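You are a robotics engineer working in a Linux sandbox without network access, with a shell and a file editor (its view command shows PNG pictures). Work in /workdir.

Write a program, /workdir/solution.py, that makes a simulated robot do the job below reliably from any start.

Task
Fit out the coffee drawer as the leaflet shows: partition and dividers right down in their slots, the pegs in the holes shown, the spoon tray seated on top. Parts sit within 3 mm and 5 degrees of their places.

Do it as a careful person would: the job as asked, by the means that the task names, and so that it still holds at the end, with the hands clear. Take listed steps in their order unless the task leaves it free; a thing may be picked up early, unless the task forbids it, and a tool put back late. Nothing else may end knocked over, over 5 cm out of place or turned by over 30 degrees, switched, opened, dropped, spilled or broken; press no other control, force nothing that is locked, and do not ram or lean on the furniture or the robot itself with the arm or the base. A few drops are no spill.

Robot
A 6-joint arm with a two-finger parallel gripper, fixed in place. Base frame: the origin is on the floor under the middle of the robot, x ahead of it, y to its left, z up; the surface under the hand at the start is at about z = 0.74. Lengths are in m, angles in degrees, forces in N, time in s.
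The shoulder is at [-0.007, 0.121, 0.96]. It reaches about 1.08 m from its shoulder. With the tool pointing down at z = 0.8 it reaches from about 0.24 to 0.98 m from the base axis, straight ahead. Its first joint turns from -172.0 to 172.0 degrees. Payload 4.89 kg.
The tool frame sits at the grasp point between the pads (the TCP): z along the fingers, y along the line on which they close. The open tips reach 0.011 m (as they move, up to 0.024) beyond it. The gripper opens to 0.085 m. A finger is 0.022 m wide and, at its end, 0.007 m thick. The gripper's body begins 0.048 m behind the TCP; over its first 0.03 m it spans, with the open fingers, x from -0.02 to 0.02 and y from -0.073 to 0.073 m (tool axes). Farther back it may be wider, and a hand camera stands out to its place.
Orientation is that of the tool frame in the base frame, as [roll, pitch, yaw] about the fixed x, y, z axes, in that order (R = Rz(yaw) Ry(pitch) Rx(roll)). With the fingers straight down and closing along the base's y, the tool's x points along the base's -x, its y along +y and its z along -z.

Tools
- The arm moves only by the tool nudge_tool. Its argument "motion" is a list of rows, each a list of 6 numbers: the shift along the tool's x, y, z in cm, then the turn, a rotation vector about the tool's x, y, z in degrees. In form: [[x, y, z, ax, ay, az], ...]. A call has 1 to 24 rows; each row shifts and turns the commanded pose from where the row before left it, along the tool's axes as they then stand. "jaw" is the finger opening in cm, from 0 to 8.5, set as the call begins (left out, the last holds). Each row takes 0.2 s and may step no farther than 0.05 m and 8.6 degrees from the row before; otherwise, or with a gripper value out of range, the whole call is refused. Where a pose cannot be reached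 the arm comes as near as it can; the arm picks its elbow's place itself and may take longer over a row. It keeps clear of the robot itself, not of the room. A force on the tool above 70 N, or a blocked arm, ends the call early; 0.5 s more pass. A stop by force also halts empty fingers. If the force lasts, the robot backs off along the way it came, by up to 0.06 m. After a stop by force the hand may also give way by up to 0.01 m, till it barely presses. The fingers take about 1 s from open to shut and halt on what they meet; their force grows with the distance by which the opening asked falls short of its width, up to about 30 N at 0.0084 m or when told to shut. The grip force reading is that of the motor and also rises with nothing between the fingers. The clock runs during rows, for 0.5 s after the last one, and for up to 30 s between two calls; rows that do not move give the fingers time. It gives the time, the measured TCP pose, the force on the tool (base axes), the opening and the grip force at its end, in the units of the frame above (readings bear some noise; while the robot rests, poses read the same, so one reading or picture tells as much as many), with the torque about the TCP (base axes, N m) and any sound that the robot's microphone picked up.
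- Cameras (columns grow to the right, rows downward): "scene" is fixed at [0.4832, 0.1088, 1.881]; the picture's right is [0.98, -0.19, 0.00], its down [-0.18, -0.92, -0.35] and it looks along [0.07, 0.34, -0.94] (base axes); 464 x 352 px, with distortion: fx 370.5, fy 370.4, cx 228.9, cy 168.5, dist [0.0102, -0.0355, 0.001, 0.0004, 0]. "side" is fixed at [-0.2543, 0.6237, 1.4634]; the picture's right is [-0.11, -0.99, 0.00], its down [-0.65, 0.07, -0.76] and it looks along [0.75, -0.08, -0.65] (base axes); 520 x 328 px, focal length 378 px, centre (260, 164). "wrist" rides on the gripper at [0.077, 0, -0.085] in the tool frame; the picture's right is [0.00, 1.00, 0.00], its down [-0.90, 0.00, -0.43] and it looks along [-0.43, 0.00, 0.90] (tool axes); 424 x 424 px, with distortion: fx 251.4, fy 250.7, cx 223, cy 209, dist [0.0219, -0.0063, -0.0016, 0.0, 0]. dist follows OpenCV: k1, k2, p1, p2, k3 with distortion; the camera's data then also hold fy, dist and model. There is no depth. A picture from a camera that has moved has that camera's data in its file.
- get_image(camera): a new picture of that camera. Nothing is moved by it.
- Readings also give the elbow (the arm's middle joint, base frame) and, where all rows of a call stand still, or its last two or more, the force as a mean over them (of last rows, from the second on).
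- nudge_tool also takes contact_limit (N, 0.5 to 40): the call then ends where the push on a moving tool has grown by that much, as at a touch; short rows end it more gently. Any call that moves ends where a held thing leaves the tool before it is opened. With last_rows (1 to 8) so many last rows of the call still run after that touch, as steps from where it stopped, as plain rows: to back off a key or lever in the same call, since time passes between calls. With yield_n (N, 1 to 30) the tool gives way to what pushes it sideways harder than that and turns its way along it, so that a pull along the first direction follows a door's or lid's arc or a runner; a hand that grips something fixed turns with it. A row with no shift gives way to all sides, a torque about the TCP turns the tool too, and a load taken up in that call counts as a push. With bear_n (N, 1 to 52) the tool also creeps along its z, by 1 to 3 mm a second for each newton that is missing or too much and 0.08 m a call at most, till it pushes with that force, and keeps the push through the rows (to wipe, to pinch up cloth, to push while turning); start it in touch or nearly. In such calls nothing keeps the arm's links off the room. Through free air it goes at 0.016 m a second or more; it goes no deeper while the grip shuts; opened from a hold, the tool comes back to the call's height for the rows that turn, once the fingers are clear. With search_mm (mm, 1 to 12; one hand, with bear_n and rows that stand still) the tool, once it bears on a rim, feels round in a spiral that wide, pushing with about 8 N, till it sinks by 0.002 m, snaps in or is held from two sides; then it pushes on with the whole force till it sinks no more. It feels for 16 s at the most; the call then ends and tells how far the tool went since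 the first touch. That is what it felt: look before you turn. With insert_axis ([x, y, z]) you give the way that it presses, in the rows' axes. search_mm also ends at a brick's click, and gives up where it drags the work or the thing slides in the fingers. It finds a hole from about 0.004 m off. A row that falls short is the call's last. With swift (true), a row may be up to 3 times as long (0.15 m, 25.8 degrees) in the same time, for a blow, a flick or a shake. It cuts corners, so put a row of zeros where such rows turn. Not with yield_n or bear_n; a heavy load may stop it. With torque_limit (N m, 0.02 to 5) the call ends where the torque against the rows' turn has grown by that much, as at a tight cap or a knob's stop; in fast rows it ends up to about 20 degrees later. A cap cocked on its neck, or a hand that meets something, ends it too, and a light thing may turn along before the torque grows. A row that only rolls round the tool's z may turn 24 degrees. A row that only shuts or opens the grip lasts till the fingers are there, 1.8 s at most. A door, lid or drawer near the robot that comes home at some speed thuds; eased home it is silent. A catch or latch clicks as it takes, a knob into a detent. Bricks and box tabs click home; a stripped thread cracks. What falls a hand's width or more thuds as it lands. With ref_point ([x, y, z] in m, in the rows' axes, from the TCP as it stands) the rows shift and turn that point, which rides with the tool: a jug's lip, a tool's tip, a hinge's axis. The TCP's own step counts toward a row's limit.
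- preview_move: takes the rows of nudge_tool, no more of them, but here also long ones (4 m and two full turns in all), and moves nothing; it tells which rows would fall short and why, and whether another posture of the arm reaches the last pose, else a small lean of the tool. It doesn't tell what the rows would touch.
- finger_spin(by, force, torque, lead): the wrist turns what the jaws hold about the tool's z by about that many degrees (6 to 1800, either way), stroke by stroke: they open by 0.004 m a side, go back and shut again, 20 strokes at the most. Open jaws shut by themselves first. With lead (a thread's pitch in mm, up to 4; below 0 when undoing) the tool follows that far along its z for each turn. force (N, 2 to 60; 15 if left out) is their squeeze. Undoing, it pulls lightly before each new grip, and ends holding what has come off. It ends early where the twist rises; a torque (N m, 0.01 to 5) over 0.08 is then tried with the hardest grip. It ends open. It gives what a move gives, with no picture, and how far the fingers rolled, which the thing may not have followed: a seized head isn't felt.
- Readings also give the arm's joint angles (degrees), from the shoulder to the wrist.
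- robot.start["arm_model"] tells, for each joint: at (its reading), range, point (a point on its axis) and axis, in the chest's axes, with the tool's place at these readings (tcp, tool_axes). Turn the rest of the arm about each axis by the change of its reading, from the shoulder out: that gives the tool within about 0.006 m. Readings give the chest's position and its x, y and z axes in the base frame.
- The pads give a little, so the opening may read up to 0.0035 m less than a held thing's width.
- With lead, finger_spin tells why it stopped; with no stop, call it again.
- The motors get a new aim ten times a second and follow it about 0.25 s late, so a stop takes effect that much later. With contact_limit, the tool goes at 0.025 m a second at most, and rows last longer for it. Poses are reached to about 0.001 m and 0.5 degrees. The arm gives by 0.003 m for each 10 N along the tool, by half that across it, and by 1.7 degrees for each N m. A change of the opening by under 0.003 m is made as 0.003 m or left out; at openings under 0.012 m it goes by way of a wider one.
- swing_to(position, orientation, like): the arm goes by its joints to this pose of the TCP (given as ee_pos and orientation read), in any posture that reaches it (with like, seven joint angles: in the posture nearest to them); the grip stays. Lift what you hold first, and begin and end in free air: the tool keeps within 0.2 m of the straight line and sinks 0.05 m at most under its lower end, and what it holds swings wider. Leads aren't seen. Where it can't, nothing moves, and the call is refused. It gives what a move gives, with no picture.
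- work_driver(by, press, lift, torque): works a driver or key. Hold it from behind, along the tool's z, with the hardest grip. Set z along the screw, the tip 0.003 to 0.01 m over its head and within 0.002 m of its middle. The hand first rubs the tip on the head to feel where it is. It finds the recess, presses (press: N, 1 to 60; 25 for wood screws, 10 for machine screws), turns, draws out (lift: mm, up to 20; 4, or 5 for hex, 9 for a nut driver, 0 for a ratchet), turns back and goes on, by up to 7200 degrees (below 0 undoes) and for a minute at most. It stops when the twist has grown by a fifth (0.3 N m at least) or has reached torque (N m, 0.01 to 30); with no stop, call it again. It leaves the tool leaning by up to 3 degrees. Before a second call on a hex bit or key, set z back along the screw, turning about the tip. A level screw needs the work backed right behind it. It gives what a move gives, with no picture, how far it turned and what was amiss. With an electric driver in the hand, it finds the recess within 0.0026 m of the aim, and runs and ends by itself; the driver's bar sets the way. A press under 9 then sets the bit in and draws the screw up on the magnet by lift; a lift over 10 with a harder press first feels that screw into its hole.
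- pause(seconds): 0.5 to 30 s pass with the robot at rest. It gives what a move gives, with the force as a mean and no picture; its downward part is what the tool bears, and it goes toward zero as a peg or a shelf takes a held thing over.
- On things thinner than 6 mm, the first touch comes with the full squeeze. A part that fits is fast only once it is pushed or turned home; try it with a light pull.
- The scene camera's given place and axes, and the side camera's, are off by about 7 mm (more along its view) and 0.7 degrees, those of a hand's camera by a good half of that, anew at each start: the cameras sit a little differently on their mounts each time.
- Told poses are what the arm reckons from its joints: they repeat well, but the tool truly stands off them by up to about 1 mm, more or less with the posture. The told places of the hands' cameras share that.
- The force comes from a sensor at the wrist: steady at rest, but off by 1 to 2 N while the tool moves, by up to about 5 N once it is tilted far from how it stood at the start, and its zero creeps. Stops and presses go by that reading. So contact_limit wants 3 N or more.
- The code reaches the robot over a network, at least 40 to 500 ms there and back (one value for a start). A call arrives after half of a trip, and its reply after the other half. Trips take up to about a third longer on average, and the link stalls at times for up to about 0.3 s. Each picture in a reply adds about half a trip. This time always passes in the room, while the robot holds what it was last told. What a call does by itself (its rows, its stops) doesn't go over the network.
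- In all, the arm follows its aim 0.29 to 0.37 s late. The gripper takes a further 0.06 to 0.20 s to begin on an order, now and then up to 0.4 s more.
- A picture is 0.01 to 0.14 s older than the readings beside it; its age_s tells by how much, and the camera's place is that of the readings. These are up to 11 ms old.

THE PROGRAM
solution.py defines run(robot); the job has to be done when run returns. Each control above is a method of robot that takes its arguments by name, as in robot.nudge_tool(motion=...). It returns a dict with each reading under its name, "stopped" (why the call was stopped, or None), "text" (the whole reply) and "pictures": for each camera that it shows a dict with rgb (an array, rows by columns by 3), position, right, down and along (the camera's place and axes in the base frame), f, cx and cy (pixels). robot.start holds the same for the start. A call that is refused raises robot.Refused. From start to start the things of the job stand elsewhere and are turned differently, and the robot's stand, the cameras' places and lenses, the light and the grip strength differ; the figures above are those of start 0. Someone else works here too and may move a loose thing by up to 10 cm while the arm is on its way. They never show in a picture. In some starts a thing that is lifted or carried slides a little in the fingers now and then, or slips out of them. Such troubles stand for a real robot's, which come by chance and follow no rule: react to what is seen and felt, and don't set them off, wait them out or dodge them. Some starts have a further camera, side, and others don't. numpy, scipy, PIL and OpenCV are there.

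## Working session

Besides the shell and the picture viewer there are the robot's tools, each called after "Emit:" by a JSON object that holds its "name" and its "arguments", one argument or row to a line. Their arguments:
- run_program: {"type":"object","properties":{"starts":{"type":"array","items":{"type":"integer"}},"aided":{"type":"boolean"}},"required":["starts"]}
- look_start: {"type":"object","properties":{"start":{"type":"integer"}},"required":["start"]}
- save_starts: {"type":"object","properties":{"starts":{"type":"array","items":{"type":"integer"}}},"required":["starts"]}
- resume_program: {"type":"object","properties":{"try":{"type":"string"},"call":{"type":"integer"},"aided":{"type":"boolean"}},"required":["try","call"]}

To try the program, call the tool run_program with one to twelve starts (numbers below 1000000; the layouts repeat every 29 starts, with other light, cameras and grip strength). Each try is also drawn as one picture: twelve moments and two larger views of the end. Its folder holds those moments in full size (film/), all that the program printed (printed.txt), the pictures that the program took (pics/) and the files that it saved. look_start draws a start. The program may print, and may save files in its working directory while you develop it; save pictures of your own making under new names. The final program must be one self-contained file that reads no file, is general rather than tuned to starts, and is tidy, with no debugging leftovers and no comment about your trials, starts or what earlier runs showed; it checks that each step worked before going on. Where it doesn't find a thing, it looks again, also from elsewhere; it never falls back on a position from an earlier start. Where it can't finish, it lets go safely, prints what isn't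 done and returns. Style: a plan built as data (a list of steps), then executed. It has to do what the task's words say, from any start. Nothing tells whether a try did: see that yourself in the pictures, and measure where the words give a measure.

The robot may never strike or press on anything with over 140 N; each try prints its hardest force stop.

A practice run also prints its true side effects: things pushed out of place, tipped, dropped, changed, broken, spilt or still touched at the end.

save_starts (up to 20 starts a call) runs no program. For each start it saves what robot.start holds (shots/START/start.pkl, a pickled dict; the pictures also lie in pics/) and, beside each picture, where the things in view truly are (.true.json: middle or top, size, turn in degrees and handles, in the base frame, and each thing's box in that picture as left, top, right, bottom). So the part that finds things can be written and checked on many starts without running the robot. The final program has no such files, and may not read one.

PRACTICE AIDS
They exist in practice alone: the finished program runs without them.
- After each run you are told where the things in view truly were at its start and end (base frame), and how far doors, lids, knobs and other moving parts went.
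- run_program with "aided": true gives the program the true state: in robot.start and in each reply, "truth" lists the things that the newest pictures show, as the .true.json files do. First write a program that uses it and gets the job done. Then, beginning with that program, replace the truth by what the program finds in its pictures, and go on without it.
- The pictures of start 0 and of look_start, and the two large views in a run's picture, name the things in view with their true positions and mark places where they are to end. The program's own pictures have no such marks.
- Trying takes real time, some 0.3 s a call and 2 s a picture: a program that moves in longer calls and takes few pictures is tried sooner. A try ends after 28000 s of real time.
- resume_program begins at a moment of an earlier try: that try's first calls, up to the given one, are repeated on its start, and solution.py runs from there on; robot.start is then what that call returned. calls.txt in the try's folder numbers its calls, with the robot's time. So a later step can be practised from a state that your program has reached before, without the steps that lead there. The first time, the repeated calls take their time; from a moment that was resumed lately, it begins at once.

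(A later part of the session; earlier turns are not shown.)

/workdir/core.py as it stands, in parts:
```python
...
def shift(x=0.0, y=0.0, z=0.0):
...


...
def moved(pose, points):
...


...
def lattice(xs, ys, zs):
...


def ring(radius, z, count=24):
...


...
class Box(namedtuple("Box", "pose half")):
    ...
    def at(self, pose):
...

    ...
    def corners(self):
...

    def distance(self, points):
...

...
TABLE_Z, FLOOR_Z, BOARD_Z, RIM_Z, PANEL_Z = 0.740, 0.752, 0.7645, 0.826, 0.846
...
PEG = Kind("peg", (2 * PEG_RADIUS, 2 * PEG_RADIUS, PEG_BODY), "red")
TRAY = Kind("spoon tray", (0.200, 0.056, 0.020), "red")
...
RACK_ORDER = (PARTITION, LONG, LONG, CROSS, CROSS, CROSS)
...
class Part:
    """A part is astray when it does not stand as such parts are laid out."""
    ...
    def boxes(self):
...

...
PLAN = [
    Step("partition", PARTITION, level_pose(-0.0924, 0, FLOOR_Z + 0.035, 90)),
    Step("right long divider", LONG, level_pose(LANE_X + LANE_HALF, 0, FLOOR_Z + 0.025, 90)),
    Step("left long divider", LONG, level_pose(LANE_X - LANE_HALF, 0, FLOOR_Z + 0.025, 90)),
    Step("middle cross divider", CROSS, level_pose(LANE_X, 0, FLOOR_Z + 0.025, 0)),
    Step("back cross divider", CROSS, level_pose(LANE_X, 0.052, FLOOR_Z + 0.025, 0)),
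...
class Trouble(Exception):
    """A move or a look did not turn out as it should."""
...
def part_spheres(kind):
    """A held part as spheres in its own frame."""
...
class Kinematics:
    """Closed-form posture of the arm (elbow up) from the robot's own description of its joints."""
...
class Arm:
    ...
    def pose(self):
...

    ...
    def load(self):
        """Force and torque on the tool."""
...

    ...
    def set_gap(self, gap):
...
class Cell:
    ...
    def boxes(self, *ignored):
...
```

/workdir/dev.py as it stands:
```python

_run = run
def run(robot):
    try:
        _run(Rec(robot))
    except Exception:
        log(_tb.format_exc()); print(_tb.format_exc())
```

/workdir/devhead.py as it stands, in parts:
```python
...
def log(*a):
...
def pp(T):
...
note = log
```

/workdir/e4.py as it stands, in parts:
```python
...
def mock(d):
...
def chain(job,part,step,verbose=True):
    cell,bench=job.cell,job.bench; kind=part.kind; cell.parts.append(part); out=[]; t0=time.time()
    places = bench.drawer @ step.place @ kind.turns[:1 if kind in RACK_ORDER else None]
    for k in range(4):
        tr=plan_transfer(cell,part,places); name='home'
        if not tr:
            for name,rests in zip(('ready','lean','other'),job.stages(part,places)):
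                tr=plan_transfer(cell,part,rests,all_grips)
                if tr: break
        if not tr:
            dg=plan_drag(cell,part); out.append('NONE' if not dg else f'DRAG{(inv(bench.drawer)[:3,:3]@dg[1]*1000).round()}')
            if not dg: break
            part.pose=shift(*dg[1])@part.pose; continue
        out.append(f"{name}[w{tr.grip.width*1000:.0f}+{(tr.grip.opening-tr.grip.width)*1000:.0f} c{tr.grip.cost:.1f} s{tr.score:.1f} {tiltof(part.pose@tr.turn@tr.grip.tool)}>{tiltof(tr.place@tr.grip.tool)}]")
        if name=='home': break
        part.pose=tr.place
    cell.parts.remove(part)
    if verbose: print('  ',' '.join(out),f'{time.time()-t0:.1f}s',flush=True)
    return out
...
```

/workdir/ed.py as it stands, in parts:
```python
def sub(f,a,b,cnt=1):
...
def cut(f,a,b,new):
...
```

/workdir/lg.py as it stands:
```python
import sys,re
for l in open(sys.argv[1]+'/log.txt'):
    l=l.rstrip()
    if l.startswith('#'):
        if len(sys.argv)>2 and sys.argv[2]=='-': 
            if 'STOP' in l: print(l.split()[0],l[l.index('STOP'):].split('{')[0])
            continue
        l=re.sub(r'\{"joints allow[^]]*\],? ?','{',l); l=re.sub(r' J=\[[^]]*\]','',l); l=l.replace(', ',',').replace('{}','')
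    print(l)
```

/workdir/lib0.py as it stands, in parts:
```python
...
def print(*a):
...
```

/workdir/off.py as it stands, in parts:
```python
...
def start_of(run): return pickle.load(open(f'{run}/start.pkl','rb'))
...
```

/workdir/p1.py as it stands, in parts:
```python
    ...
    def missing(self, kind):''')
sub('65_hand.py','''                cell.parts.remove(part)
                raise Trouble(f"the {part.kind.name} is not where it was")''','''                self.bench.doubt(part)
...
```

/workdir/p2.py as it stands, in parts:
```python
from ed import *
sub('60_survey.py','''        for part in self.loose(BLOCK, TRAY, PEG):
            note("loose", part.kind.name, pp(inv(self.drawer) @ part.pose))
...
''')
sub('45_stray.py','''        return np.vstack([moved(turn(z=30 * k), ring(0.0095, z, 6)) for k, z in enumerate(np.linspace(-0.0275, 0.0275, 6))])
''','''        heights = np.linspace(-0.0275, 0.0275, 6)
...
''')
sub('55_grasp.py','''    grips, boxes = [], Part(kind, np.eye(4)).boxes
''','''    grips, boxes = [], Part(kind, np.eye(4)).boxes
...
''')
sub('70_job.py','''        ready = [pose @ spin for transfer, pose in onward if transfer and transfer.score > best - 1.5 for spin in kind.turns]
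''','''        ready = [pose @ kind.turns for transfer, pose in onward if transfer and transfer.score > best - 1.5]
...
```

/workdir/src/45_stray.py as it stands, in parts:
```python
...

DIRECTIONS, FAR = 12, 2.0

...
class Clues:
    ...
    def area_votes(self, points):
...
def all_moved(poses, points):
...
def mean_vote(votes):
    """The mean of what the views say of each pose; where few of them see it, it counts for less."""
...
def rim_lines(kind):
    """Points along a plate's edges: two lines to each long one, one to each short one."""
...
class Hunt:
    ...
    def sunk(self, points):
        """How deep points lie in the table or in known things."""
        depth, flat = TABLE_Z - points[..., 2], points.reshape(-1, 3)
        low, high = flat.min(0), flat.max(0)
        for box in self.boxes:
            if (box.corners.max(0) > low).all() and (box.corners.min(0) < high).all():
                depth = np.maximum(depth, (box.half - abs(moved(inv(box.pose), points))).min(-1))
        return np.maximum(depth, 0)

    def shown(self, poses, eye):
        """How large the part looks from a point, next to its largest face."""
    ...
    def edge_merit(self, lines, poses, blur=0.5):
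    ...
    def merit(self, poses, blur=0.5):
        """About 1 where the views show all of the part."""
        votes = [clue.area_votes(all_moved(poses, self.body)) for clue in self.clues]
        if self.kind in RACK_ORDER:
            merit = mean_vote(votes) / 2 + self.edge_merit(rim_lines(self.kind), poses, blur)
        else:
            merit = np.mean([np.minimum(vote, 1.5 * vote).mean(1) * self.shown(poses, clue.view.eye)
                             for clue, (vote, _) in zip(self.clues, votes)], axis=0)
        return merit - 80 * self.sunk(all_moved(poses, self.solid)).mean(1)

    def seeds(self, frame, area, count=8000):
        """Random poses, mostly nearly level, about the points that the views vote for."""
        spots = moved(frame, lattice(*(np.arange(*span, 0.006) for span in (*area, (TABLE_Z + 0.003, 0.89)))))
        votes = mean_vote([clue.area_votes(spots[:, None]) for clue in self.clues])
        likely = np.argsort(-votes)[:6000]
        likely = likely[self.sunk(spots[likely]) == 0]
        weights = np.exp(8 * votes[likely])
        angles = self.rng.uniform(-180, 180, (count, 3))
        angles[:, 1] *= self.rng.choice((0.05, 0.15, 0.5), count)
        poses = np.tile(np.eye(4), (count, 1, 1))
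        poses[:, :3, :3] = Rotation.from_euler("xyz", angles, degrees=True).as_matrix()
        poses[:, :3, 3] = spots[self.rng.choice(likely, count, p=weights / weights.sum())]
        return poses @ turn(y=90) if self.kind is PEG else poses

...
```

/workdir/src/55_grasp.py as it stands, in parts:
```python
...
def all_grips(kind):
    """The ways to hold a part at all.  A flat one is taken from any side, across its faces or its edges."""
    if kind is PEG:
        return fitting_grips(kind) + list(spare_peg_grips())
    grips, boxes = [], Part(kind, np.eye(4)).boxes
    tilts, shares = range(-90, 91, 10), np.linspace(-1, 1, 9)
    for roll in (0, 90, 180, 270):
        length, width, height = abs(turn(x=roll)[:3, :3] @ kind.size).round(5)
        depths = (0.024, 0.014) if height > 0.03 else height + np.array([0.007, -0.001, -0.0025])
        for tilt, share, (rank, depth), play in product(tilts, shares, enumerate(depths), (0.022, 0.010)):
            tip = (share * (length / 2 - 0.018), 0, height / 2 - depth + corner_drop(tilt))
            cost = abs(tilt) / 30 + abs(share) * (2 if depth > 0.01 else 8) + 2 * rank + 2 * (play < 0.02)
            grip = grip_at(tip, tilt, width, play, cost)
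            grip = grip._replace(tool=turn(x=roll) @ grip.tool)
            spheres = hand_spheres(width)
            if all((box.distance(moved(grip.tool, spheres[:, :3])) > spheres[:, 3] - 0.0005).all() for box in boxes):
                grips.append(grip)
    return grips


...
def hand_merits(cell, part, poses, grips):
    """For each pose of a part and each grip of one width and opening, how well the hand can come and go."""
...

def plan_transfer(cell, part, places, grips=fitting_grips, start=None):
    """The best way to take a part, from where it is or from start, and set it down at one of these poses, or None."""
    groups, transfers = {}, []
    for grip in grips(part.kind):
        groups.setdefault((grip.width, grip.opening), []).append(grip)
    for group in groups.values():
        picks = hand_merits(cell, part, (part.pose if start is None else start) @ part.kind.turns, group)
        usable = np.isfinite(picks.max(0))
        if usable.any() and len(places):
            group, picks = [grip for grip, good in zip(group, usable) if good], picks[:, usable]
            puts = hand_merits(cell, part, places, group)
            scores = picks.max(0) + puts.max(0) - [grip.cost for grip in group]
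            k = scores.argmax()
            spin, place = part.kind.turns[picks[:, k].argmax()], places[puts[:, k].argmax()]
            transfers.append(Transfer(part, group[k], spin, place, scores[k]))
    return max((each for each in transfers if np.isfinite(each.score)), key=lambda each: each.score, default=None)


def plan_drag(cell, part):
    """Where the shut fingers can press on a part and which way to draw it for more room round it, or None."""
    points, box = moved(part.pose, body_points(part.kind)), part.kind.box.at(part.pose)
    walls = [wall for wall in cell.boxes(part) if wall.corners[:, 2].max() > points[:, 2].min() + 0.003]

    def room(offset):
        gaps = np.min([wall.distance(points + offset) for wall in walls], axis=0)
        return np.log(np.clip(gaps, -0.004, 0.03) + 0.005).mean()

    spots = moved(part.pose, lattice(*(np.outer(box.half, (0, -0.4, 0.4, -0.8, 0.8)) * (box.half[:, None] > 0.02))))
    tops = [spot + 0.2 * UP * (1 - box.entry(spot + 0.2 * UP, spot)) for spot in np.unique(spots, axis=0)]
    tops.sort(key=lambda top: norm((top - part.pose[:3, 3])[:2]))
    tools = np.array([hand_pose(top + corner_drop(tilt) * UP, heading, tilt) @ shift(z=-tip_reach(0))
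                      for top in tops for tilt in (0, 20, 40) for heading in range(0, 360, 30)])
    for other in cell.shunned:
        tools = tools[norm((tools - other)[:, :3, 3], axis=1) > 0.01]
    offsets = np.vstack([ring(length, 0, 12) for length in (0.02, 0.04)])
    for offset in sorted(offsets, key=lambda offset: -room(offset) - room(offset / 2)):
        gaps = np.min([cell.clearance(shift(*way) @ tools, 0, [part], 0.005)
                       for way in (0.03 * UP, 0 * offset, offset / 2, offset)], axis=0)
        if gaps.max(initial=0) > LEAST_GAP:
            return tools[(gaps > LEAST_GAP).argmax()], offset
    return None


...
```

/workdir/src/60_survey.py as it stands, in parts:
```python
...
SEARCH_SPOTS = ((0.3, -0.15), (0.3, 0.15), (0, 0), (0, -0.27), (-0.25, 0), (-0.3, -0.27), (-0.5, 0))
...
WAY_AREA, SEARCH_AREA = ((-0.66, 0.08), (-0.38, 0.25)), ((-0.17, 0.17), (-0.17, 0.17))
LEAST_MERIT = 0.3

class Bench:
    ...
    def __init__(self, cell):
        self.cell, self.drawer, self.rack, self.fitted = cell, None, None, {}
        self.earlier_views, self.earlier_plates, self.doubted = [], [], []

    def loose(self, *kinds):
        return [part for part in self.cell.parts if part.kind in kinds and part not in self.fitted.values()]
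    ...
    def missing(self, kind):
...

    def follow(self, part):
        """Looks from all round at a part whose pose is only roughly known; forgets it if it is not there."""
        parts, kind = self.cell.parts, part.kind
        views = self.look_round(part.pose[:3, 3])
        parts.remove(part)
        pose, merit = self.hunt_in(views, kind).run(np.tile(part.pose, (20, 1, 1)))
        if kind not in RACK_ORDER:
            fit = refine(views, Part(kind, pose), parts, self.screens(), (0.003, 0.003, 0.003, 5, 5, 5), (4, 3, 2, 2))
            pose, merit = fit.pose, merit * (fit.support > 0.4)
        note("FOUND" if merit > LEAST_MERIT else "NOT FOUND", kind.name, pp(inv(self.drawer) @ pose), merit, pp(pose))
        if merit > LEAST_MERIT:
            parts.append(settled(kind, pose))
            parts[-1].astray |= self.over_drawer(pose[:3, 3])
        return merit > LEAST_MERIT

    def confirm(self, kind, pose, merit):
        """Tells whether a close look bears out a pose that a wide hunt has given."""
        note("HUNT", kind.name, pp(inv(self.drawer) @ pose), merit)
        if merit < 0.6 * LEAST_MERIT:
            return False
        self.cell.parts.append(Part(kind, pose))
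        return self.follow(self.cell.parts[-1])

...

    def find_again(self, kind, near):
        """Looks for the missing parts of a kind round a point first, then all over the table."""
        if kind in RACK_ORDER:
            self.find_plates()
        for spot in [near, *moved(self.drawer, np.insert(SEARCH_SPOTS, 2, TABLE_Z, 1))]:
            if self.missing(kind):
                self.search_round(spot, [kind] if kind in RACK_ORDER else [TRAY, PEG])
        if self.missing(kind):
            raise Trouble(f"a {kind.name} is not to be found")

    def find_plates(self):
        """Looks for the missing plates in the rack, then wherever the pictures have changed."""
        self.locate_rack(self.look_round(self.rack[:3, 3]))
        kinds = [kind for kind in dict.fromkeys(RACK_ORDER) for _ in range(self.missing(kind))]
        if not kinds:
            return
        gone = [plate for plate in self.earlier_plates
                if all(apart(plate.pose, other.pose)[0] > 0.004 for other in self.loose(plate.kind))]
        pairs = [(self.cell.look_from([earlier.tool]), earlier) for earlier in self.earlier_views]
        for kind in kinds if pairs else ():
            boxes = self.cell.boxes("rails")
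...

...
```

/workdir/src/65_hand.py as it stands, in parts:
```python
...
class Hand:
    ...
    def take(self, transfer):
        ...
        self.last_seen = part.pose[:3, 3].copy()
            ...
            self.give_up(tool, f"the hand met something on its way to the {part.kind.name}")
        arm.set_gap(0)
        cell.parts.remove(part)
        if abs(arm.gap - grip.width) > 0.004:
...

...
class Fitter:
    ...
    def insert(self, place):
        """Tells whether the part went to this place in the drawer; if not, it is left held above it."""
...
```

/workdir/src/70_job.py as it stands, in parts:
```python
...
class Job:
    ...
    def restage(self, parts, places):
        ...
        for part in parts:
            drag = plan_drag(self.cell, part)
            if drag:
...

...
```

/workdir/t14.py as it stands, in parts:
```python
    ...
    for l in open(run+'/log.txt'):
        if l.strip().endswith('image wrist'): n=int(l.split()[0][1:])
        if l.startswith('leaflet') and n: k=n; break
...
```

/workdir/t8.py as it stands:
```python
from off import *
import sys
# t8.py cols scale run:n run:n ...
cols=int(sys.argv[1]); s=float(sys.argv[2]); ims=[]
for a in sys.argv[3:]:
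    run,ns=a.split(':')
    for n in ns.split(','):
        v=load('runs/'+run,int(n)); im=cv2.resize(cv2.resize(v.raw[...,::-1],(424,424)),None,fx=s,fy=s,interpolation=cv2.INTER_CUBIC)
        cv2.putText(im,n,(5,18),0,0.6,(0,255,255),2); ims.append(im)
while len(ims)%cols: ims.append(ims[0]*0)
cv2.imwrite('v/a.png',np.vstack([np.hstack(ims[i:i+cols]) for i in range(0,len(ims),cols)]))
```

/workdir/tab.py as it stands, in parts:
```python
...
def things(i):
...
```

View /workdir/v/a.png

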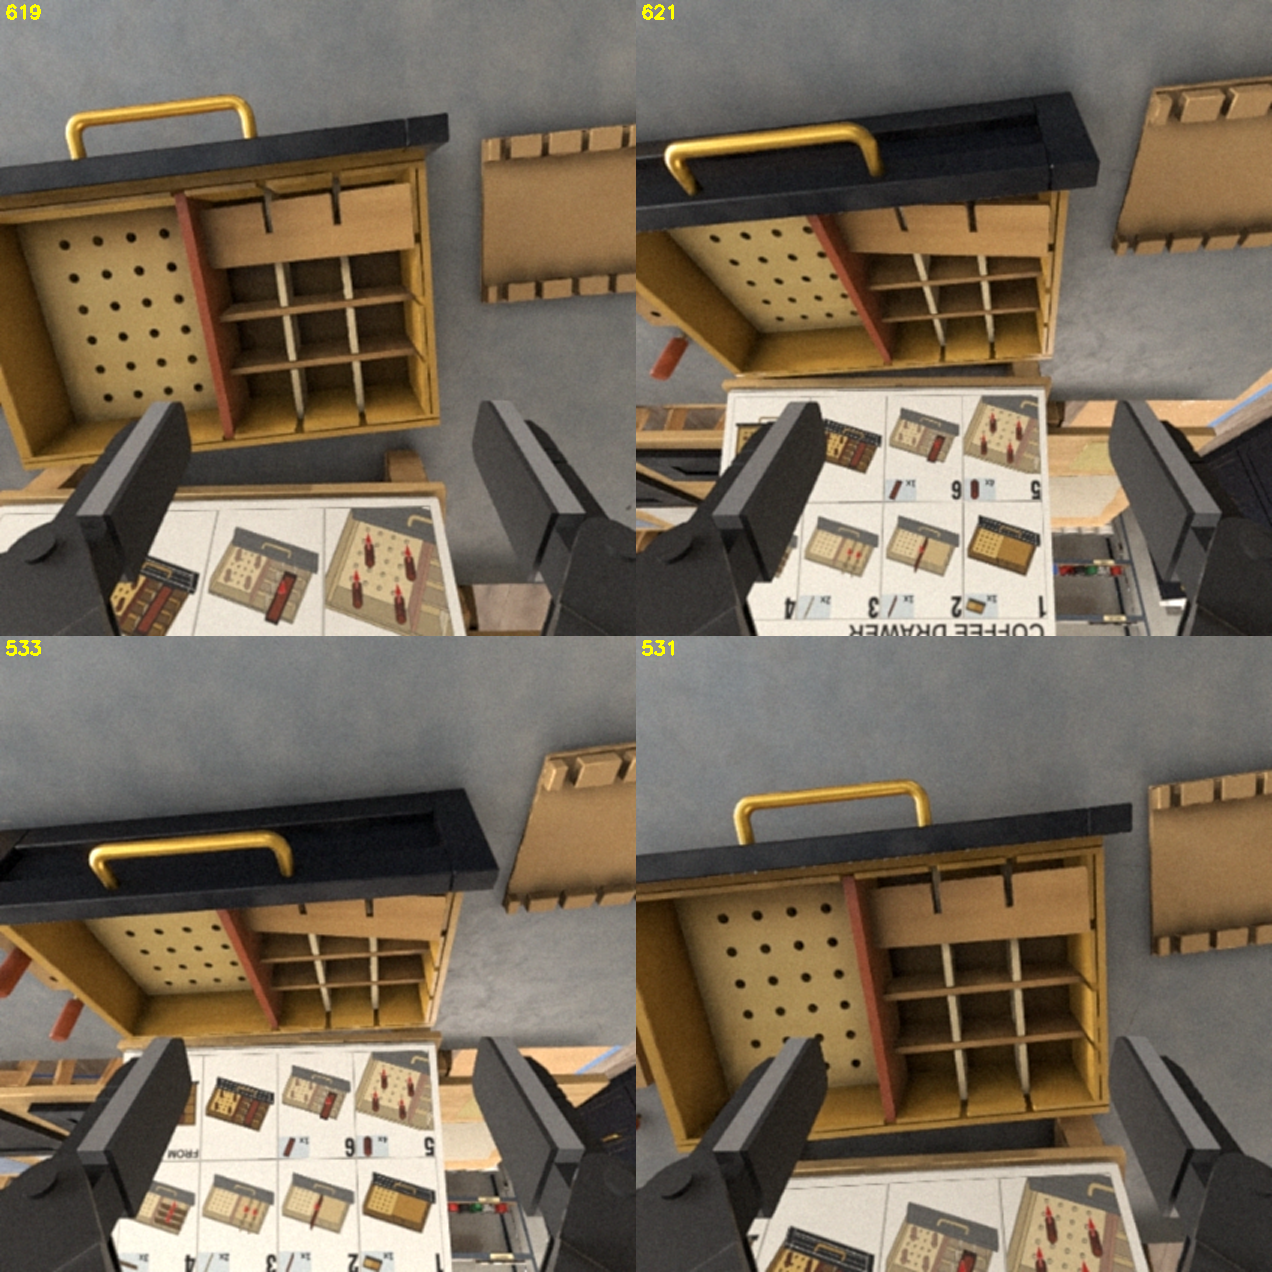

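```bash
cd /workdir && cp -r src src_v6 && cat ed.py && cat > /tmp/p.py <<'EOF'
from ed import *
sub('45_stray.py','''        """How deep points lie in the table or in known things."""
        depth, flat = TABLE_Z - points[..., 2], points.reshape(-1, 3)
        low, high = flat.min(0), flat.max(0)
''','''        """How deep points lie in the table or in known things; below 0 in free air."""
        depth, flat = TABLE_Z - points[..., 2], points.reshape(-1, 3)
        low, high = flat.min(0) - HOVER, flat.max(0) + HOVER
''')
sub('45_stray.py','''        return np.maximum(depth, 0)

    def shown''','''        return depth

    def shown''')
sub('45_stray.py','DIRECTIONS, FAR = 12, 2.0','DIRECTIONS, FAR, HOVER = 12, 2.0, 0.012')
sub('45_stray.py','''        """About 1 where the views show all of the part."""
        votes = [clue.area_votes(all_moved(poses, self.body)) for clue in self.clues]
        if self.kind in RACK_ORDER:
            merit = mean_vote(votes) / 2 + self.edge_merit(rim_lines(self.kind), poses, blur)
''','''        """About 1 where the views show all of the part, and it neither pierces things nor floats."""
        votes = [clue.area_votes(all_moved(poses, self.body)) for clue in self.clues]
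        depths = self.sunk(all_moved(poses, self.solid))
        if self.kind in RACK_ORDER:
            merit = mean_vote(votes) / 2 + self.edge_merit(rim_lines(self.kind), poses, blur)
            merit += 10 * np.minimum(depths.max(1) + HOVER, 0)
''')
sub('45_stray.py','return merit - 80 * self.sunk(all_moved(poses, self.solid)).mean(1)','return merit - 80 * np.maximum(depths, 0).mean(1)')
sub('45_stray.py','likely[self.sunk(spots[likely]) == 0]','likely[self.sunk(spots[likely]) <= 0]')

sub('60_survey.py','LEAST_MERIT = 0.3','LEAST_MERIT, SURE_MERIT = 0.3, 0.47')
sub('60_survey.py','''self.doubted = [], [], []
''','''self.doubted = [], [], []
        self.plate_merit = SURE_MERIT
''')
sub('60_survey.py','def follow(self, part):','def follow(self, part, least=LEAST_MERIT):')
sub('60_survey.py','''        note("FOUND" if merit > LEAST_MERIT else "NOT FOUND", kind.name, pp(inv(self.drawer) @ pose), merit, pp(pose))
        if merit > LEAST_MERIT:''','''        note("FOUND" if merit > least else "NOT FOUND", kind.name, pp(inv(self.drawer) @ pose), merit, pp(pose))
        if merit > least:''')
sub('60_survey.py','        return merit > LEAST_MERIT\n','        return merit > least\n')
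sub('60_survey.py','''        if merit < 0.6 * LEAST_MERIT:
            return False
        self.cell.parts.append(Part(kind, pose))
        return self.follow(self.cell.parts[-1])''','''        least = self.plate_merit if kind in RACK_ORDER else LEAST_MERIT
        if merit < 0.6 * least:
            return False
        self.cell.parts.append(Part(kind, pose))
        return self.follow(self.cell.parts[-1], least)''')
cut('60_survey.py','    def find_again(','    def find_plates(','''    def find_again(self, kind, near):
        """Looks for the missing parts of a kind round a point first, then all over the table."""
        spots = [near, *moved(self.drawer, np.insert(SEARCH_SPOTS, 2, TABLE_Z, 1))]
        searches = [partial(self.search_round, spot, [kind] if kind in RACK_ORDER else [TRAY, PEG]) for spot in spots]
        if kind in RACK_ORDER:
            searches.insert(int(moved(inv(self.drawer), near)[0] > 0), self.find_plates)
        for look in searches:
            look()
            if not self.missing(kind):
                return
        self.plate_merit = LEAST_MERIT
        raise Trouble(f"a {kind.name} is not to be found")

''')

sub('55_grasp.py','''            tip = (share * (length''','''            if depth < 0.01 and abs(share) > 1 - rank / 4:
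                continue
            tip = (share * (length''')
sub('55_grasp.py','''def plan_transfer(cell, part, places, grips=fitting_grips, start=None):
    """The best way to take a part, from where it is or from start, and set it down at one of these poses, or None."""
    groups, transfers = {}, []
    for grip in grips(part.kind):
        groups.setdefault((grip.width, grip.opening), []).append(grip)
    for group in groups.values():
''','''def grouped(grips):
    groups = {}
    for grip in grips:
        groups.setdefault((grip.width, grip.opening), []).append(grip)
    return groups.values()


def plan_transfer(cell, part, places, grips=fitting_grips, start=None):
    """The best way to take a part, from where it is or from start, and set it down at one of these poses, or None."""
    transfers = []
    for group in grouped(grips(part.kind)):
''')
cut('55_grasp.py','def plan_drag(','    spots = moved(part.pose, lattice(','''def drag_offsets(cell, part):
    """The ways in which a part can be drawn aside, first those that leave it easiest to take."""
    points = moved(part.pose, part_spheres(part.kind)[:, :3])
    walls = [wall for wall in cell.boxes(part) if wall.corners[:, 2].max() > points[:, 2].min()]

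    def gaps(offset):
        return np.min([wall.distance(points + offset) for wall in walls], axis=0)

    def worth(offset):
        jam = min(gaps(share * offset).min() for share in (0.25, 0.5, 0.75, 1)) - min(gaps(0).min(), 0.003)
        if jam < -0.003:
            return -100 + jam
        poses = shift(*offset) @ part.pose @ part.kind.turns
        ease = max((hand_merits(cell, part, poses, group) - [grip.cost for grip in group]).max()
                   for group in grouped(all_grips(part.kind)))
        return max(ease, -20) + 3 * np.log(np.clip(gaps(offset), 0.001, 0.03)).mean()

    return sorted(np.vstack([ring(length, 0, 12) @ part.pose[:3, :3].T for length in (0.02, 0.04)]), key=worth, reverse=True)


def plan_drag(cell, part):
    """Where the shut fingers can press on a part and which way to draw it, or None."""
    box = part.kind.box.at(part.pose)
''')
sub('55_grasp.py','''    offsets = np.vstack([ring(length, 0, 12) for length in (0.02, 0.04)])
    for offset in sorted(offsets, key=lambda offset: -room(offset) - room(offset / 2)):
''','''    for offset in drag_offsets(cell, part, drawer):
''')
sub('55_grasp.py','''    return sorted(np.vstack([ring(length, 0, 12) @ part.pose[:3, :3].T for length in (0.02, 0.04)]), key=worth, reverse=True)
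''','''    offsets = np.vstack([ring(length, 0, 12) for length in (0.02, 0.04)]) @ drawer[:3, :3].T
    return sorted(offsets, key=worth, reverse=True)
''')
sub('55_grasp.py','def drag_offsets(cell, part):','def drag_offsets(cell, part, drawer):')
sub('55_grasp.py','def plan_drag(cell, part):','def plan_drag(cell, part, drawer):')
sub('70_job.py','plan_drag(self.cell, part)','plan_drag(self.cell, part, self.bench.drawer)')
sub('65_hand.py','''        arm.set_gap(0)
        cell.parts.remove(part)''','''        arm.set_gap(grip.width - 0.012 if grip.width > 0.03 else 0)
        cell.parts.remove(part)''')
EOF
python3 /tmp/p.py 2>&1 || PYTHONPATH=. python3 /tmp/p.py; cat build.py; sed -i 's/plan_drag(cell,part)/plan_drag(cell,part,bench.drawer)/' e4.py; cat e2.py | head -30
```

```text
def sub(f,a,b,cnt=1):
    f='/workdir/src/'+f; s=open(f).read(); assert a in s,(f,a); open(f,'w').write(s.replace(a,b,cnt))
def cut(f,a,b,new):
    f='/workdir/src/'+f; s=open(f).read(); i=s.index(a); j=s.index(b,i) if b else len(s); open(f,'w').write(s[:i]+new+s[j:])
import glob,sys,re
src=''.join(open(f).read() for f in sorted(glob.glob('/workdir/src/[0-9]*.py')))
open('/workdir/core.py','w').write(src)
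if len(sys.argv)>1 and sys.argv[1]=='final': src=re.sub(r'(?m)^ *note\(.*\n','',src); compile(src,'s','exec')
elif len(sys.argv)>1: src+=''.join(open('/workdir/'+f).read() for f in sys.argv[1:])
if len(sys.argv)>1: open('/workdir/solution.py','w').write(src)
from dd import *
import sys
def world(d):
    parts=[Part(KINDS[n],p) for n,p in d['parts'] if p[0,3]<4]
    fx={n:[Box(*b) for b in bs] for n,bs in d['fixtures'].items()}
    fx['rack']=[Box.spanning((-0.08,0.08),(-0.105,0.105),(TABLE_Z,RACK_Z)).at(d['rack'])]
    return parts,[b for bs in fx.values() for b in bs]+[b for p in parts for b in p.boxes]
def truth_of(d,pose):
    name={'partition':'drawer partition','peg':'saucer peg'}.get(d['kind'],d['kind'])
    c=[t for n in d['after']+d['close'] for t in load(d['run'],n).truth if t['name']==name]
    return min(c,key=lambda t:norm(pose[:3,3]-t['centre'])) if c else None
def report(i,d,pose,m,t0):
    k=KINDS[d['kind']]; t=truth_of(d,pose); c=pose[:3,3].copy()
    if k is PEG: c=moved(pose,(0,0,-0.0055))
    if k is TRAY: c=moved(pose,(0,0,-0.004))
    print(i,d['kind'],'merit',round(m,2),'err',t and ((c-t['centre'])*1000).round(1),'tilt',round(np.degrees(np.arccos(pose[2,2]))),t and t['tilt'],'yaw',round(yaw_of(pose)),t and t['yaw'],'t',round(time.time()-t0,1),flush=True)
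def tile(i,d,pose,n=2):
    k=KINDS[d['kind']]; out=[]
    for v in views(d,'close')[1:1+n]:
        im=canvas(v,2); wire(im,v,k.box.at(pose))
        if k is PEG: wire(im,v,PIN_BOX.at(pose),(255,255,0))
        if k.notches: dots(im,v.project(moved(pose,notch_lines(k).reshape(-1,3))),(255,0,255))
        c=np.clip(v.project(pose[:3,3])*2,190,848-190).astype(int); im=im[c[1]-190:c[1]+190,c[0]-190:c[0]+190].copy(); cv2.putText(im,str(i),(5,18),0,0.6,(0,255,255),2); out.append(im)
    return out
def save(ims,cols=5):
    while len(ims)%cols: ims.append(ims[0]*0)
    cv2.imwrite('v/a.png',np.vstack([np.hstack(ims[i:i+cols]) for i in range(0,len(ims),cols)]))
if __name__=='__main__':
  ims=[]
  for i in map(int,sys.argv[1:]):
```

```bash
cd /workdir && python3 build.py devhead.py dev.py && python3 lint.py; cat > e5.py <<'EOF'
from e4 import *
for run in sys.argv[1:]:
    g=pickle.load(open(f'runs/{run}/giveup.pkl','rb'))
    job=mock(ALL[0]); cell,bench=job.cell,job.bench
    cell.kinematics=Kinematics(start_of('runs/'+run))
    cell.parts=[Part(KINDS[n],p,a) for n,p,a in g['parts']]; cell.fixtures={n:[Box(*b) for b in bs] for n,bs in g['fixtures'].items()}
    bench.drawer,bench.rack=g['drawer'],g['rack']
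    part=[p for p in cell.parts if p.astray][0]; cell.parts.remove(part)
    print(run,pp(inv(bench.drawer)@part.pose)); chain(job,part,PLAN[g['k']])
EOF
python3 e5.py 028_start39; (python3 e4.py $(seq 0 14) > /tmp/a.txt &  python3 e4.py $(seq 15 28) > /tmp/b.txt; wait; cat /tmp/a.txt /tmp/b.txt | cut -c1-230)
```

```text
unknown attrs ['SIGNS']
unused ['_b', '_time'] []
028_start39 [-190.1, -69.5, 811.4] [-10.56, -121.79, -122.45]
   DRAG[20. 35.  0.] lean[w50+22 c2.5 s5.0 tilt 20^>tilt 49v] ready[w6+22 c2.8 s3.8 tilt 51^>tilt 40v] home[w6+14 c-2.0 s9.0 tilt 0v>tilt 0v] 13.4s
0 long divider   home[w6+14 c-2.6 s10.4 tilt 1v>tilt 0v] 0.0s
1 long divider   lean[w50+22 c5.0 s-0.7 tilt 30^>tilt 49v] ready[w6+22 c1.8 s4.7 tilt 51^>tilt 40v] home[w6+14 c-2.6 s10.6 tilt 0v>tilt 0v] 20.1s
2 peg   ready[w22+9 c13.5 s-9.3 tilt 16^>tilt 10^] home[w22+22 c4.5 s1.3 tilt 50^>tilt 40v] 10.5s
3 peg   ready[w22+9 c12.2 s-5.0 tilt 40v>tilt 40v] home[w22+22 c5.4 s0.5 tilt 50^>tilt 40v] 13.5s
4 peg   ready[w22+9 c12.2 s-7.2 tilt 40^>tilt 40^] home[w22+22 c4.5 s1.0 tilt 50^>tilt 40v] 15.7s
5 spoon tray   home[w56+16 c0.0 s7.8 tilt 0v>tilt 0v] 0.0s
6 cross divider   home[w6+14 c-2.6 s10.2 tilt 0v>tilt 0v] 0.0s
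7 cross divider   lean[w50+22 c4.0 s-0.3 tilt 60^>tilt 19v] ready[w6+22 c2.8 s3.6 tilt 51v>tilt 40^] home[w6+14 c-2.0 s9.5 tilt 0v>tilt 0v] 4.3s
8 peg   home[w22+22 c5.5 s0.2 tilt 40v>tilt 50^] 0.5s
9 spoon tray   DRAG[-20.   0.   0.] lean[w20+22 c1.8 s1.9 tilt 40^>tilt 51v] ready[w56+22 c2.2 s3.8 tilt 29v>tilt 50^] home[w56+16 c0.0 s5.4 tilt 0v>tilt 0v] 12.2s
10 partition   home[w9+14 c-2.6 s10.5 tilt 0v>tilt 0v] 0.0s
11 long divider   home[w6+14 c-2.6 s10.1 tilt 5v>tilt 0v] 0.0s
12 long divider   home[w6+14 c-2.6 s10.4 tilt 5^>tilt 0v] 0.0s
13 peg   ready[w22+22 c5.5 s-2.7 tilt 44^>tilt 40^] home[w22+22 c5.5 s0.3 tilt 40v>tilt 50^] 13.4s
14 spoon tray   lean[w20+10 c3.8 s-3.0 tilt 41^>tilt 51v] home[w56+16 c8.1 s-2.0 tilt 44v>tilt 35^] 2.4s
15 long divider   home[w6+14 c-2.6 s10.4 tilt 1v>tilt 0v] 0.0s
16 cross divider   home[w6+14 c-2.6 s9.9 tilt 1v>tilt 0v] 0.0s
17 peg   ready[w22+9 c13.5 s-9.3 tilt 14^>tilt 10^] home[w22+22 c4.5 s1.3 tilt 50^>tilt 40v] 10.1s
18 peg   ready[w69+12 c16.8 s-11.7 tilt 6v>tilt 0v] home[w22+22 c4.5 s1.4 tilt 50^>tilt 40v] 11.5s
19 peg   ready[w22+9 c13.5 s-9.3 tilt 12v>tilt 10v] home[w22+22 c4.5 s1.0 tilt 50^>tilt 40v] 8.9s
20 spoon tray   home[w56+16 c1.5 s1.5 tilt 27v>tilt 15v] 0.0s
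21 partition   DRAG[ -0. -40.   0.] DRAG[ -0. -40.   0.] lean[w70+15 c8.3 s-7.3 tilt 30v>tilt 69^] ready[w9+22 c1.8 s4.8 tilt 51^>tilt 40v] 27.6s
22 long divider   home[w6+14 c-2.6 s10.6 tilt 0v>tilt 0v] 0.0s
23 peg   home[w22+22 c7.3 s-6.3 tilt 15v>tilt 60^] 0.3s
24 peg   ready[w22+9 c12.2 s-4.7 tilt 18v>tilt 40^] home[w22+22 c4.5 s1.2 tilt 50^>tilt 40v] 12.6s
25 spoon tray   home[w56+16 c2.9 s1.8 tilt 1v>tilt 0v] 0.0s
26 cross divider   home[w6+14 c-2.0 s9.5 tilt 6v>tilt 0v] 0.0s
27 cross divider   ready[w6+10 c4.0 s0.1 tilt 9v>tilt 0v] home[w6+14 c-2.0 s9.7 tilt 0v>tilt 0v] 5.7s
28 spoon tray   home[w56+16 c0.0 s1.5 tilt 14v>tilt 0v] 0.0s
```

```bash
cd /workdir && python3 build.py devhead.py x_drop.py x2.py && python3 lint.py
```

```text
unknown attrs ['SIGNS']
unused ['_b', '_time'] []
```

Emit:
{"name": "run_program", "arguments": {
  "starts": [39,40,46,47],
  "aided": true
}}

```text
start 39: the program ran to its end; ended at 1511 s after 579 calls; force stops 0; side effects: none; picture: runs/030_start39/film.png
truly, at the start (base frame, m): coffee drawer middle [0.584, 0.493, 0.793], turned -37.0 degrees; drawer partition middle [0.318, 0.602, 0.781], turned 57.0 degrees; long divider middle [0.287, 0.621, 0.771], turned 57.0 degrees; long divider middle [0.257, 0.641, 0.771], turned 57.0 degrees; cross divider middle [0.227, 0.661, 0.771], turned 57.0 degrees; cross divider middle [0.197, 0.68, 0.771], turned 57.0 degrees; cross divider middle [0.167, 0.7, 0.771], turned 57.0 degrees; saucer peg middle [0.658, 0.133, 0.774], turned -23.0 degrees; saucer peg middle [0.8, 0.311, 0.783], turned -35.0 degrees; saucer peg middle [0.831, 0.355, 0.783], turned -35.0 degrees; saucer peg middle [0.918, 0.445, 0.774], turned 22.0 degrees; spoon tray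 middle [0.836, 0.124, 0.754], turned -124.0 degrees; slotted divider holder middle [0.242, 0.651, 0.75], turned -33.0 degrees
truly, at the end (base frame, m): coffee drawer middle [0.584, 0.493, 0.793], turned -37.0 degrees; drawer partition middle [0.6, 0.515, 0.787], turned 53.0 degrees; long divider middle [0.548, 0.553, 0.777], turned -127.0 degrees; long divider middle [0.502, 0.589, 0.777], turned 53.0 degrees; cross divider middle [0.699, 0.453, 0.767], turned -112.0 degrees; cross divider middle [0.197, 0.68, 0.771], turned 57.0 degrees; cross divider middle [0.166, 0.7, 0.771], turned 57.0 degrees; saucer peg middle [0.658, 0.133, 0.774], turned -23.0 degrees; saucer peg middle [0.8, 0.311, 0.783], turned -35.0 degrees; saucer peg middle [0.831, 0.355, 0.783], turned -35.0 degrees; saucer peg middle [0.918, 0.445, 0.774], turned 22.0 degrees; spoon tray middle [0.836, 0.124, 0.754], turned -124.0 degrees; drilled peg block middle [0.815, 0.333, 0.75], turned -35.0 degrees
right long divider: practice drop: the held thing left the tool
right long divider: stopped in row 11: the held thing left the tool; the commanded pose is now the measured one
left long divider: practice drop: the held thing left the tool
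middle cross divider: practice drop: the held thing left the tool
middle cross divider: stopped in row 16: the held thing left the tool; the commanded pose is now the measured one
Stopped: no grip reaches the cross divider
Not done: middle cross divider, back cross divider, front cross divider, back left peg, back right peg, front left peg, front right peg, spoon tray

start 40: the program ran to its end; ended at 1487 s after 581 calls; force stops 0; side effects: none; picture: runs/030_start40/film.png
truly, at the start (base frame, m): coffee drawer middle [0.584, 0.493, 0.793], turned -37.0 degrees; drawer partition middle [0.348, 0.649, 0.781], turned 61.0 degrees; long divider middle [0.316, 0.667, 0.771], turned 61.0 degrees; long divider middle [0.285, 0.684, 0.771], turned 61.0 degrees; cross divider middle [0.253, 0.701, 0.771], turned 61.0 degrees; cross divider middle [0.222, 0.719, 0.771], turned 61.0 degrees; cross divider middle [0.19, 0.736, 0.771], turned 61.0 degrees; saucer peg middle [0.7, 0.21, 0.774], turned 139.0 degrees; saucer peg middle [0.811, 0.314, 0.783], turned -48.0 degrees; saucer peg middle [0.851, 0.35, 0.783], turned -48.0 degrees; saucer peg middle [0.916, 0.493, 0.774], turned -41.0 degrees; spoon tray middle [0.988, 0.282, 0.754], turned -82.0 degrees; slotted divider holder middle [0.269, 0.693, 0.75], turned -29.0 degrees
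truly, at the end (base frame, m): coffee drawer middle [0.584, 0.493, 0.793], turned -37.0 degrees; drawer partition middle [0.601, 0.516, 0.787], turned 53.0 degrees; long divider middle [0.548, 0.554, 0.777], turned 53.0 degrees; long divider middle [0.502, 0.589, 0.777], turned 53.0 degrees; cross divider middle [0.525, 0.572, 0.777], turned -37.0 degrees; cross divider middle [0.557, 0.613, 0.777], turned -37.0 degrees; cross divider middle [0.494, 0.53, 0.777], turned -37.0 degrees; saucer peg middle [0.607, 0.45, 0.787], turned 124.0 degrees; saucer peg middle [0.664, 0.527, 0.787], turned -64.0 degrees; saucer peg middle [0.741, 0.47, 0.787], turned -145.0 degrees; saucer peg middle [0.683, 0.393, 0.787], turned -138.0 degrees; spoon tray middle [0.525, 0.571, 0.808], turned -37.0 degrees; slotted divider holder middle [0.269, 0.693, 0.75], turned -29.0 degrees
partition: practice drop: the held thing left the tool
back cross divider: practice drop: the held thing left the tool
front cross divider: practice drop: the held thing left the tool
back right peg: practice drop: the held thing left the tool
front right peg: practice drop: the held thing left the tool
The drawer is fitted out.

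start 46: the program ran to its end; ended at 945 s after 383 calls; force stops 0; side effects: none; picture: runs/030_start46/film.png
truly, at the start (base frame, m): coffee drawer middle [0.513, 0.422, 0.793], turned -37.0 degrees; drawer partition middle [0.227, 0.543, 0.781], turned 21.0 degrees; long divider middle [0.214, 0.577, 0.771], turned 21.0 degrees; long divider middle [0.201, 0.611, 0.771], turned 21.0 degrees; cross divider middle [0.188, 0.644, 0.771], turned 21.0 degrees; cross divider middle [0.175, 0.678, 0.771], turned 21.0 degrees; cross divider middle [0.162, 0.712, 0.771], turned 21.0 degrees; saucer peg middle [0.541, 0.09, 0.774], turned 17.0 degrees; saucer peg middle [0.75, 0.257, 0.783], turned -34.0 degrees; saucer peg middle [0.828, 0.267, 0.751], turned -125.0 degrees; saucer peg middle [0.867, 0.374, 0.774], turned -2.0 degrees; spoon tray middle [0.789, 0.119, 0.754], turned 130.0 degrees; slotted divider holder middle [0.195, 0.627, 0.75], turned -69.0 degrees
truly, at the end (base frame, m): coffee drawer middle [0.513, 0.422, 0.793], turned -37.0 degrees; drawer partition middle [0.53, 0.445, 0.787], turned 53.0 degrees; long divider middle [0.478, 0.484, 0.777], turned 53.0 degrees; long divider middle [0.555, 0.168, 0.803], turned 56.0 degrees; cross divider middle [0.187, 0.655, 0.771], turned 25.0 degrees; cross divider middle [0.172, 0.688, 0.771], turned 25.0 degrees; cross divider middle [0.157, 0.721, 0.771], turned 25.0 degrees; saucer peg middle [0.656, 0.018, 0.751], turned -21.0 degrees; saucer peg middle [0.75, 0.257, 0.783], turned -34.0 degrees; saucer peg middle [0.828, 0.267, 0.751], turned -125.0 degrees; saucer peg middle [0.867, 0.374, 0.774], turned -2.0 degrees; spoon tray middle [0.789, 0.119, 0.754],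 turned 130.0 degrees; drilled peg block middle [0.766, 0.279, 0.75], turned -34.0 degrees
partition: stopped in row 3: the held thing left the tool; the commanded pose is now the measured one
left long divider: practice drop: the held thing left the tool
left long divider: stopped in row 6: the held thing left the tool; the commanded pose is now the measured one
Stopped: no grip reaches the long divider
Not done: left long divider, middle cross divider, back cross divider, front cross divider, back left peg, back right peg, front left peg, front right peg, spoon tray

start 47: the program ran to its end; ended at 250 s after 106 calls; force stops 0; side effects: none; picture: runs/030_start47/film.png
truly, at the start (base frame, m): coffee drawer middle [0.564, 0.478, 0.793], turned -39.0 degrees; drawer partition middle [0.395, 0.698, 0.781], turned 58.0 degrees; long divider middle [0.364, 0.717, 0.771], turned 58.0 degrees; long divider middle [0.334, 0.736, 0.771], turned 58.0 degrees; cross divider middle [0.303, 0.755, 0.771], turned 58.0 degrees; cross divider middle [0.272, 0.774, 0.771], turned 58.0 degrees; cross divider middle [0.242, 0.793, 0.771], turned 58.0 degrees; saucer peg middle [0.743, 0.273, 0.774], turned 7.0 degrees; saucer peg middle [0.859, 0.377, 0.783], turned -40.0 degrees; saucer peg middle [0.893, 0.419, 0.783], turned -40.0 degrees; saucer peg middle [0.911, 0.365, 0.774], turned 128.0 degrees; spoon tray middle [0.93, 0.203, 0.754], turned -87.0 degrees
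truly, at the end (base frame, m): coffee drawer middle [0.564, 0.478, 0.793], turned -39.0 degrees; drawer partition middle [0.429, 0.632, 0.775], turned 51.0 degrees; long divider middle [0.364, 0.717, 0.771], turned 58.0 degrees; long divider middle [0.334, 0.736, 0.771], turned 58.0 degrees; cross divider middle [0.303, 0.755, 0.771], turned 58.0 degrees; cross divider middle [0.272, 0.774, 0.771], turned 58.0 degrees; cross divider middle [0.242, 0.793, 0.771], turned 58.0 degrees; saucer peg middle [0.743, 0.273, 0.774], turned 7.0 degrees; saucer peg middle [0.859, 0.377, 0.783], turned -40.0 degrees; saucer peg middle [0.893, 0.419, 0.783], turned -40.0 degrees; saucer peg middle [0.911, 0.365, 0.774], turned 128.0 degrees; spoon tray middle [0.93, 0.203, 0.754], turned -87.0 degrees
partition: practice drop: the held thing left the tool
Stopped: no grip reaches the partition
Not done: partition, right long divider, left long divider, middle cross divider, back cross divider, front cross divider, back left peg, back right peg, front left peg, front right peg, spoon tray
```

```bash
cd /workdir; cat > ev.sh <<'EOF'
python3 lg.py runs/$1 - | grep -v -E '^(  stage|inhand|seen|level|lowered|track|butt|racked|cal|loose|leaflet|restage|sound)|STOP stopped in row [0-9]*: the force on the tool changed' | sed -E 's/(FOUND.*[0-9]) \[[^]]*\] \[[^]]*\]$/\1/' | cut -c1-150 | tail -${2:-30}
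EOF
for s in 39 46 47; do echo == $s; sh ev.sh 030_start$s 24; done
```

```text
== 39
FOUND cross divider [-190.6, -8.1, 812.8] [-11.99, -120.67, -122.2] 0.5502
STAGE [-220.0, -145.6, 827.7] [121.5, 11.7, 121.5]
take cross divider [45.9, 13.8, -0.0] [-29.58, -110.4, 110.4] 0.072 5.3659
FOUND cross divider [-219.7, -143.6, 827.4] [118.91, 16.31, 119.36] 0.6885
STAGE [100.0, -230.0, 765.0] [0.0, 0.0, 30.0]
take cross divider [68.8, 0.0, 26.8] [-0.0, -140.0, -0.0] 0.028 3.2407
FOUND cross divider [96.2, -233.6, 765.5] [-0.8, -0.27, 30.24] 0.9208
take cross divider [-0.8, 0.0, 23.4] [0.0, 180.0, 0.0] 0.02 10.1268
#484 STOP stopped in row 16: the held thing left the tool; the commanded pose is now the measured one 
TROUBLE middle cross divider stopped in row 16: the held thing left the tool; the commanded pose is now the measured one
LOST cross divider [-1.8, 8.1, 940.7] [-0.48, 0.15, 92.26]
verify middle cross divider [0.0, 4.9, -0.1] [-0.53, 0.34, -0.18] 0.0891 66
NOT SEATED
rack [-461.0, -106.0, 0.0] [0.0, 0.0, 94.0] 0.6801
HUNT cross divider [24.5, 7.1, 767.1] [62.57, 81.31, 81.64] 0.5077
NOT FOUND cross divider [23.9, 10.0, 767.1] [62.61, 81.94, 79.79] 0.3931
HUNT cross divider [103.7, -0.3, 774.3] [1.44, 6.7, 90.03] 0.5357
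NOT FOUND cross divider [101.8, 4.1, 791.1] [-0.44, -7.96, 88.81] 0.3752
HUNT cross divider [559.6, -199.2, 764.2] [122.17, 39.63, 12.13] 0.5241
NOT FOUND cross divider [596.7, -210.0, 804.6] [-42.38, 21.28, 30.15] 0.3374
HUNT cross divider [341.5, 431.1, 784.6] [58.08, 26.41, 13.41] 0.9082
FOUND cross divider [339.9, 436.9, 778.5] [54.89, 21.49, 9.76] 0.8563
GIVEUP no grip reaches the cross divider
Stopped: no grip reaches the cross divider
== 46
DRAG long divider [-328.3, 5.8, 782.1] [-57.03, 170.73, 0.0] [0.0024, 0.0199, 0.0]
FOUND long divider [-328.9, 19.1, 747.3] [-60.01, -70.52, 79.06] 0.9776
DRAG long divider [-328.9, 19.1, 774.6] [-57.03, 170.73, 0.0] [0.024, 0.032, 0.0]
FOUND long divider [-328.6, 56.8, 744.7] [-67.67, -80.4, 73.14] 0.9559
DRAG long divider [-328.6, 56.8, 770.2] [-57.03, 170.73, 0.0] [0.0048, 0.0397, 0.0]
FOUND long divider [-347.3, 89.6, 744.5] [77.48, -62.34, -59.28] 0.9558
DRAG long divider [-347.3, 89.6, 770.2] [-57.03, 170.73, 0.0] [0.0024, 0.0199, 0.0]
FOUND long divider [-356.3, 106.5, 745.0] [78.55, -64.03, -57.83] 0.9608
STAGE [70.0, -141.9, 846.6] [-8.64, -89.7, 8.64]
take long divider [-15.3, -21.6, 0.0] [20.53, -116.4, -116.4] 0.072 -2.0648
#294 STOP stopped in row 6: the held thing left the tool; the commanded pose is now the measured one 
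TROUBLE left long divider stopped in row 6: the held thing left the tool; the commanded pose is now the measured one
LOST long divider [70.4, -141.1, 895.8] [-8.45, -89.72, 8.83]
HUNT long divider [116.6, 123.2, 887.9] [67.71, 50.59, 36.41] 0.628
NOT FOUND long divider [61.6, 79.5, 896.7] [-29.15, -33.44, 71.31] 0.1413
rack [-476.0, -46.0, 0.0] [0.0, 0.0, 62.0] 0.7476
HUNT long divider [-459.8, -14.2, 747.8] [-32.54, -130.59, 93.08] 0.391
NOT FOUND long divider [-460.1, -14.2, 747.8] [-33.33, -130.32, 93.01] 0.3843
HUNT long divider [576.2, -181.0, 766.6] [12.66, -67.22, -130.16] 0.5281
NOT FOUND long divider [636.2, -168.2, 786.8] [-9.97, -48.34, -138.84] 0.4026
HUNT long divider [279.8, 434.8, 781.7] [52.93, -15.51, -9.09] 0.8059
FOUND long divider [289.6, 427.0, 785.5] [48.63, -16.11, -8.24] 0.9718
GIVEUP no grip reaches the long divider
Stopped: no grip reaches the long divider
== 47
rack [-452.0, 26.0, 0.0] [0.0, 0.0, 96.0] 0.9177
STEP partition
take partition [-20.0, 0.0, 33.5] [0.0, 180.0, 0.0] 0.023 10.5542
DROP
TROUBLE partition practice drop: the held thing left the tool
LOST partition [-281.9, 0.5, 905.9] [-0.16, 0.16, 90.0]
verify partition [-0.0, -0.7, 0.3] [0.09, 0.0, -0.65] 0.0173 16
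NOT SEATED
rack [-452.0, 26.0, 0.0] [0.0, 0.0, 96.0] 0.6967
HUNT partition [-294.3, 7.2, 775.5] [0.61, 0.02, -89.34] 0.8292
FOUND partition [-293.5, 7.8, 775.5] [1.38, -0.62, -89.53] 0.8265
DRAG partition [-309.9, 48.4, 836.5] [-10.75, 139.66, 3.91] [-0.0312, 0.0251, 0.0]
FOUND partition [-293.5, 7.3, 775.0] [-0.63, 0.07, -89.96] 0.8551
GIVEUP no grip reaches the partition
Stopped: no grip reaches the partition
```

```bash
cd /workdir && python3 lg.py runs/030_start46 | sed -n '/LOST long divider \[70/,$p' | grep -E 'image|HUNT|FOUND|rack ' | tr '\n' ' ' | sed 's/ image wrist//g' | cut -c1-1500; python3 lg.py runs/030_start46 - | grep -E 'LOST'
```

```text
#298 #300 #302 #304 HUNT long divider [116.6, 123.2, 887.9] [67.71, 50.59, 36.41] 0.628 #308 #310 #312 #314 NOT FOUND long divider [61.6, 79.5, 896.7] [-29.15, -33.44, 71.31] 0.1413 [699.8, 415.8, 896.7] [-36.31, -21.35, 36.15] #318 #320 #322 #324 rack [-476.0, -46.0, 0.0] [0.0, 0.0, 62.0] 0.7476 #326 #328 #330 #332 #334 HUNT long divider [-459.8, -14.2, 747.8] [-32.54, -130.59, 93.08] 0.391 #337 #339 #341 #343 NOT FOUND long divider [-460.1, -14.2, 747.8] [-33.33, -130.32, 93.01] 0.3843 [226.5, 654.5, 747.8] [-66.63, -103.33, 73.78] #347 #349 #351 #353 HUNT long divider [576.2, -181.0, 766.6] [12.66, -67.22, -130.16] 0.5281 #357 #359 #361 #363 NOT FOUND long divider [636.2, -168.2, 786.8] [-9.97, -48.34, -138.84] 0.4026 [1010.2, -127.5, 786.8] [28.67, 49.43, 168.29] #366 #368 #370 #372 HUNT long divider [279.8, 434.8, 781.7] [52.93, -15.51, -9.09] 0.8059 #375 #377 #379 FOUND long divider [289.6, 427.0, 785.5] [48.63, -16.11, -8.24] 0.9718 [1090.9, 556.6, 785.5] [42.03, -31.44, -42.63] #381 
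LOST partition [-393.6, -102.6, 811.3] [-0.18, -0.1, 57.74]
LOST long divider [-281.9, 0.5, 896.5] [0.16, -0.0, 89.74]
LOST long divider [70.4, -141.1, 895.8] [-8.45, -89.72, 8.83]
```

```bash
cd /workdir && python3 t8.py 4 0.9 030_start46:298,300,302,304,366,368,370,372
```

```text
(no output)
```

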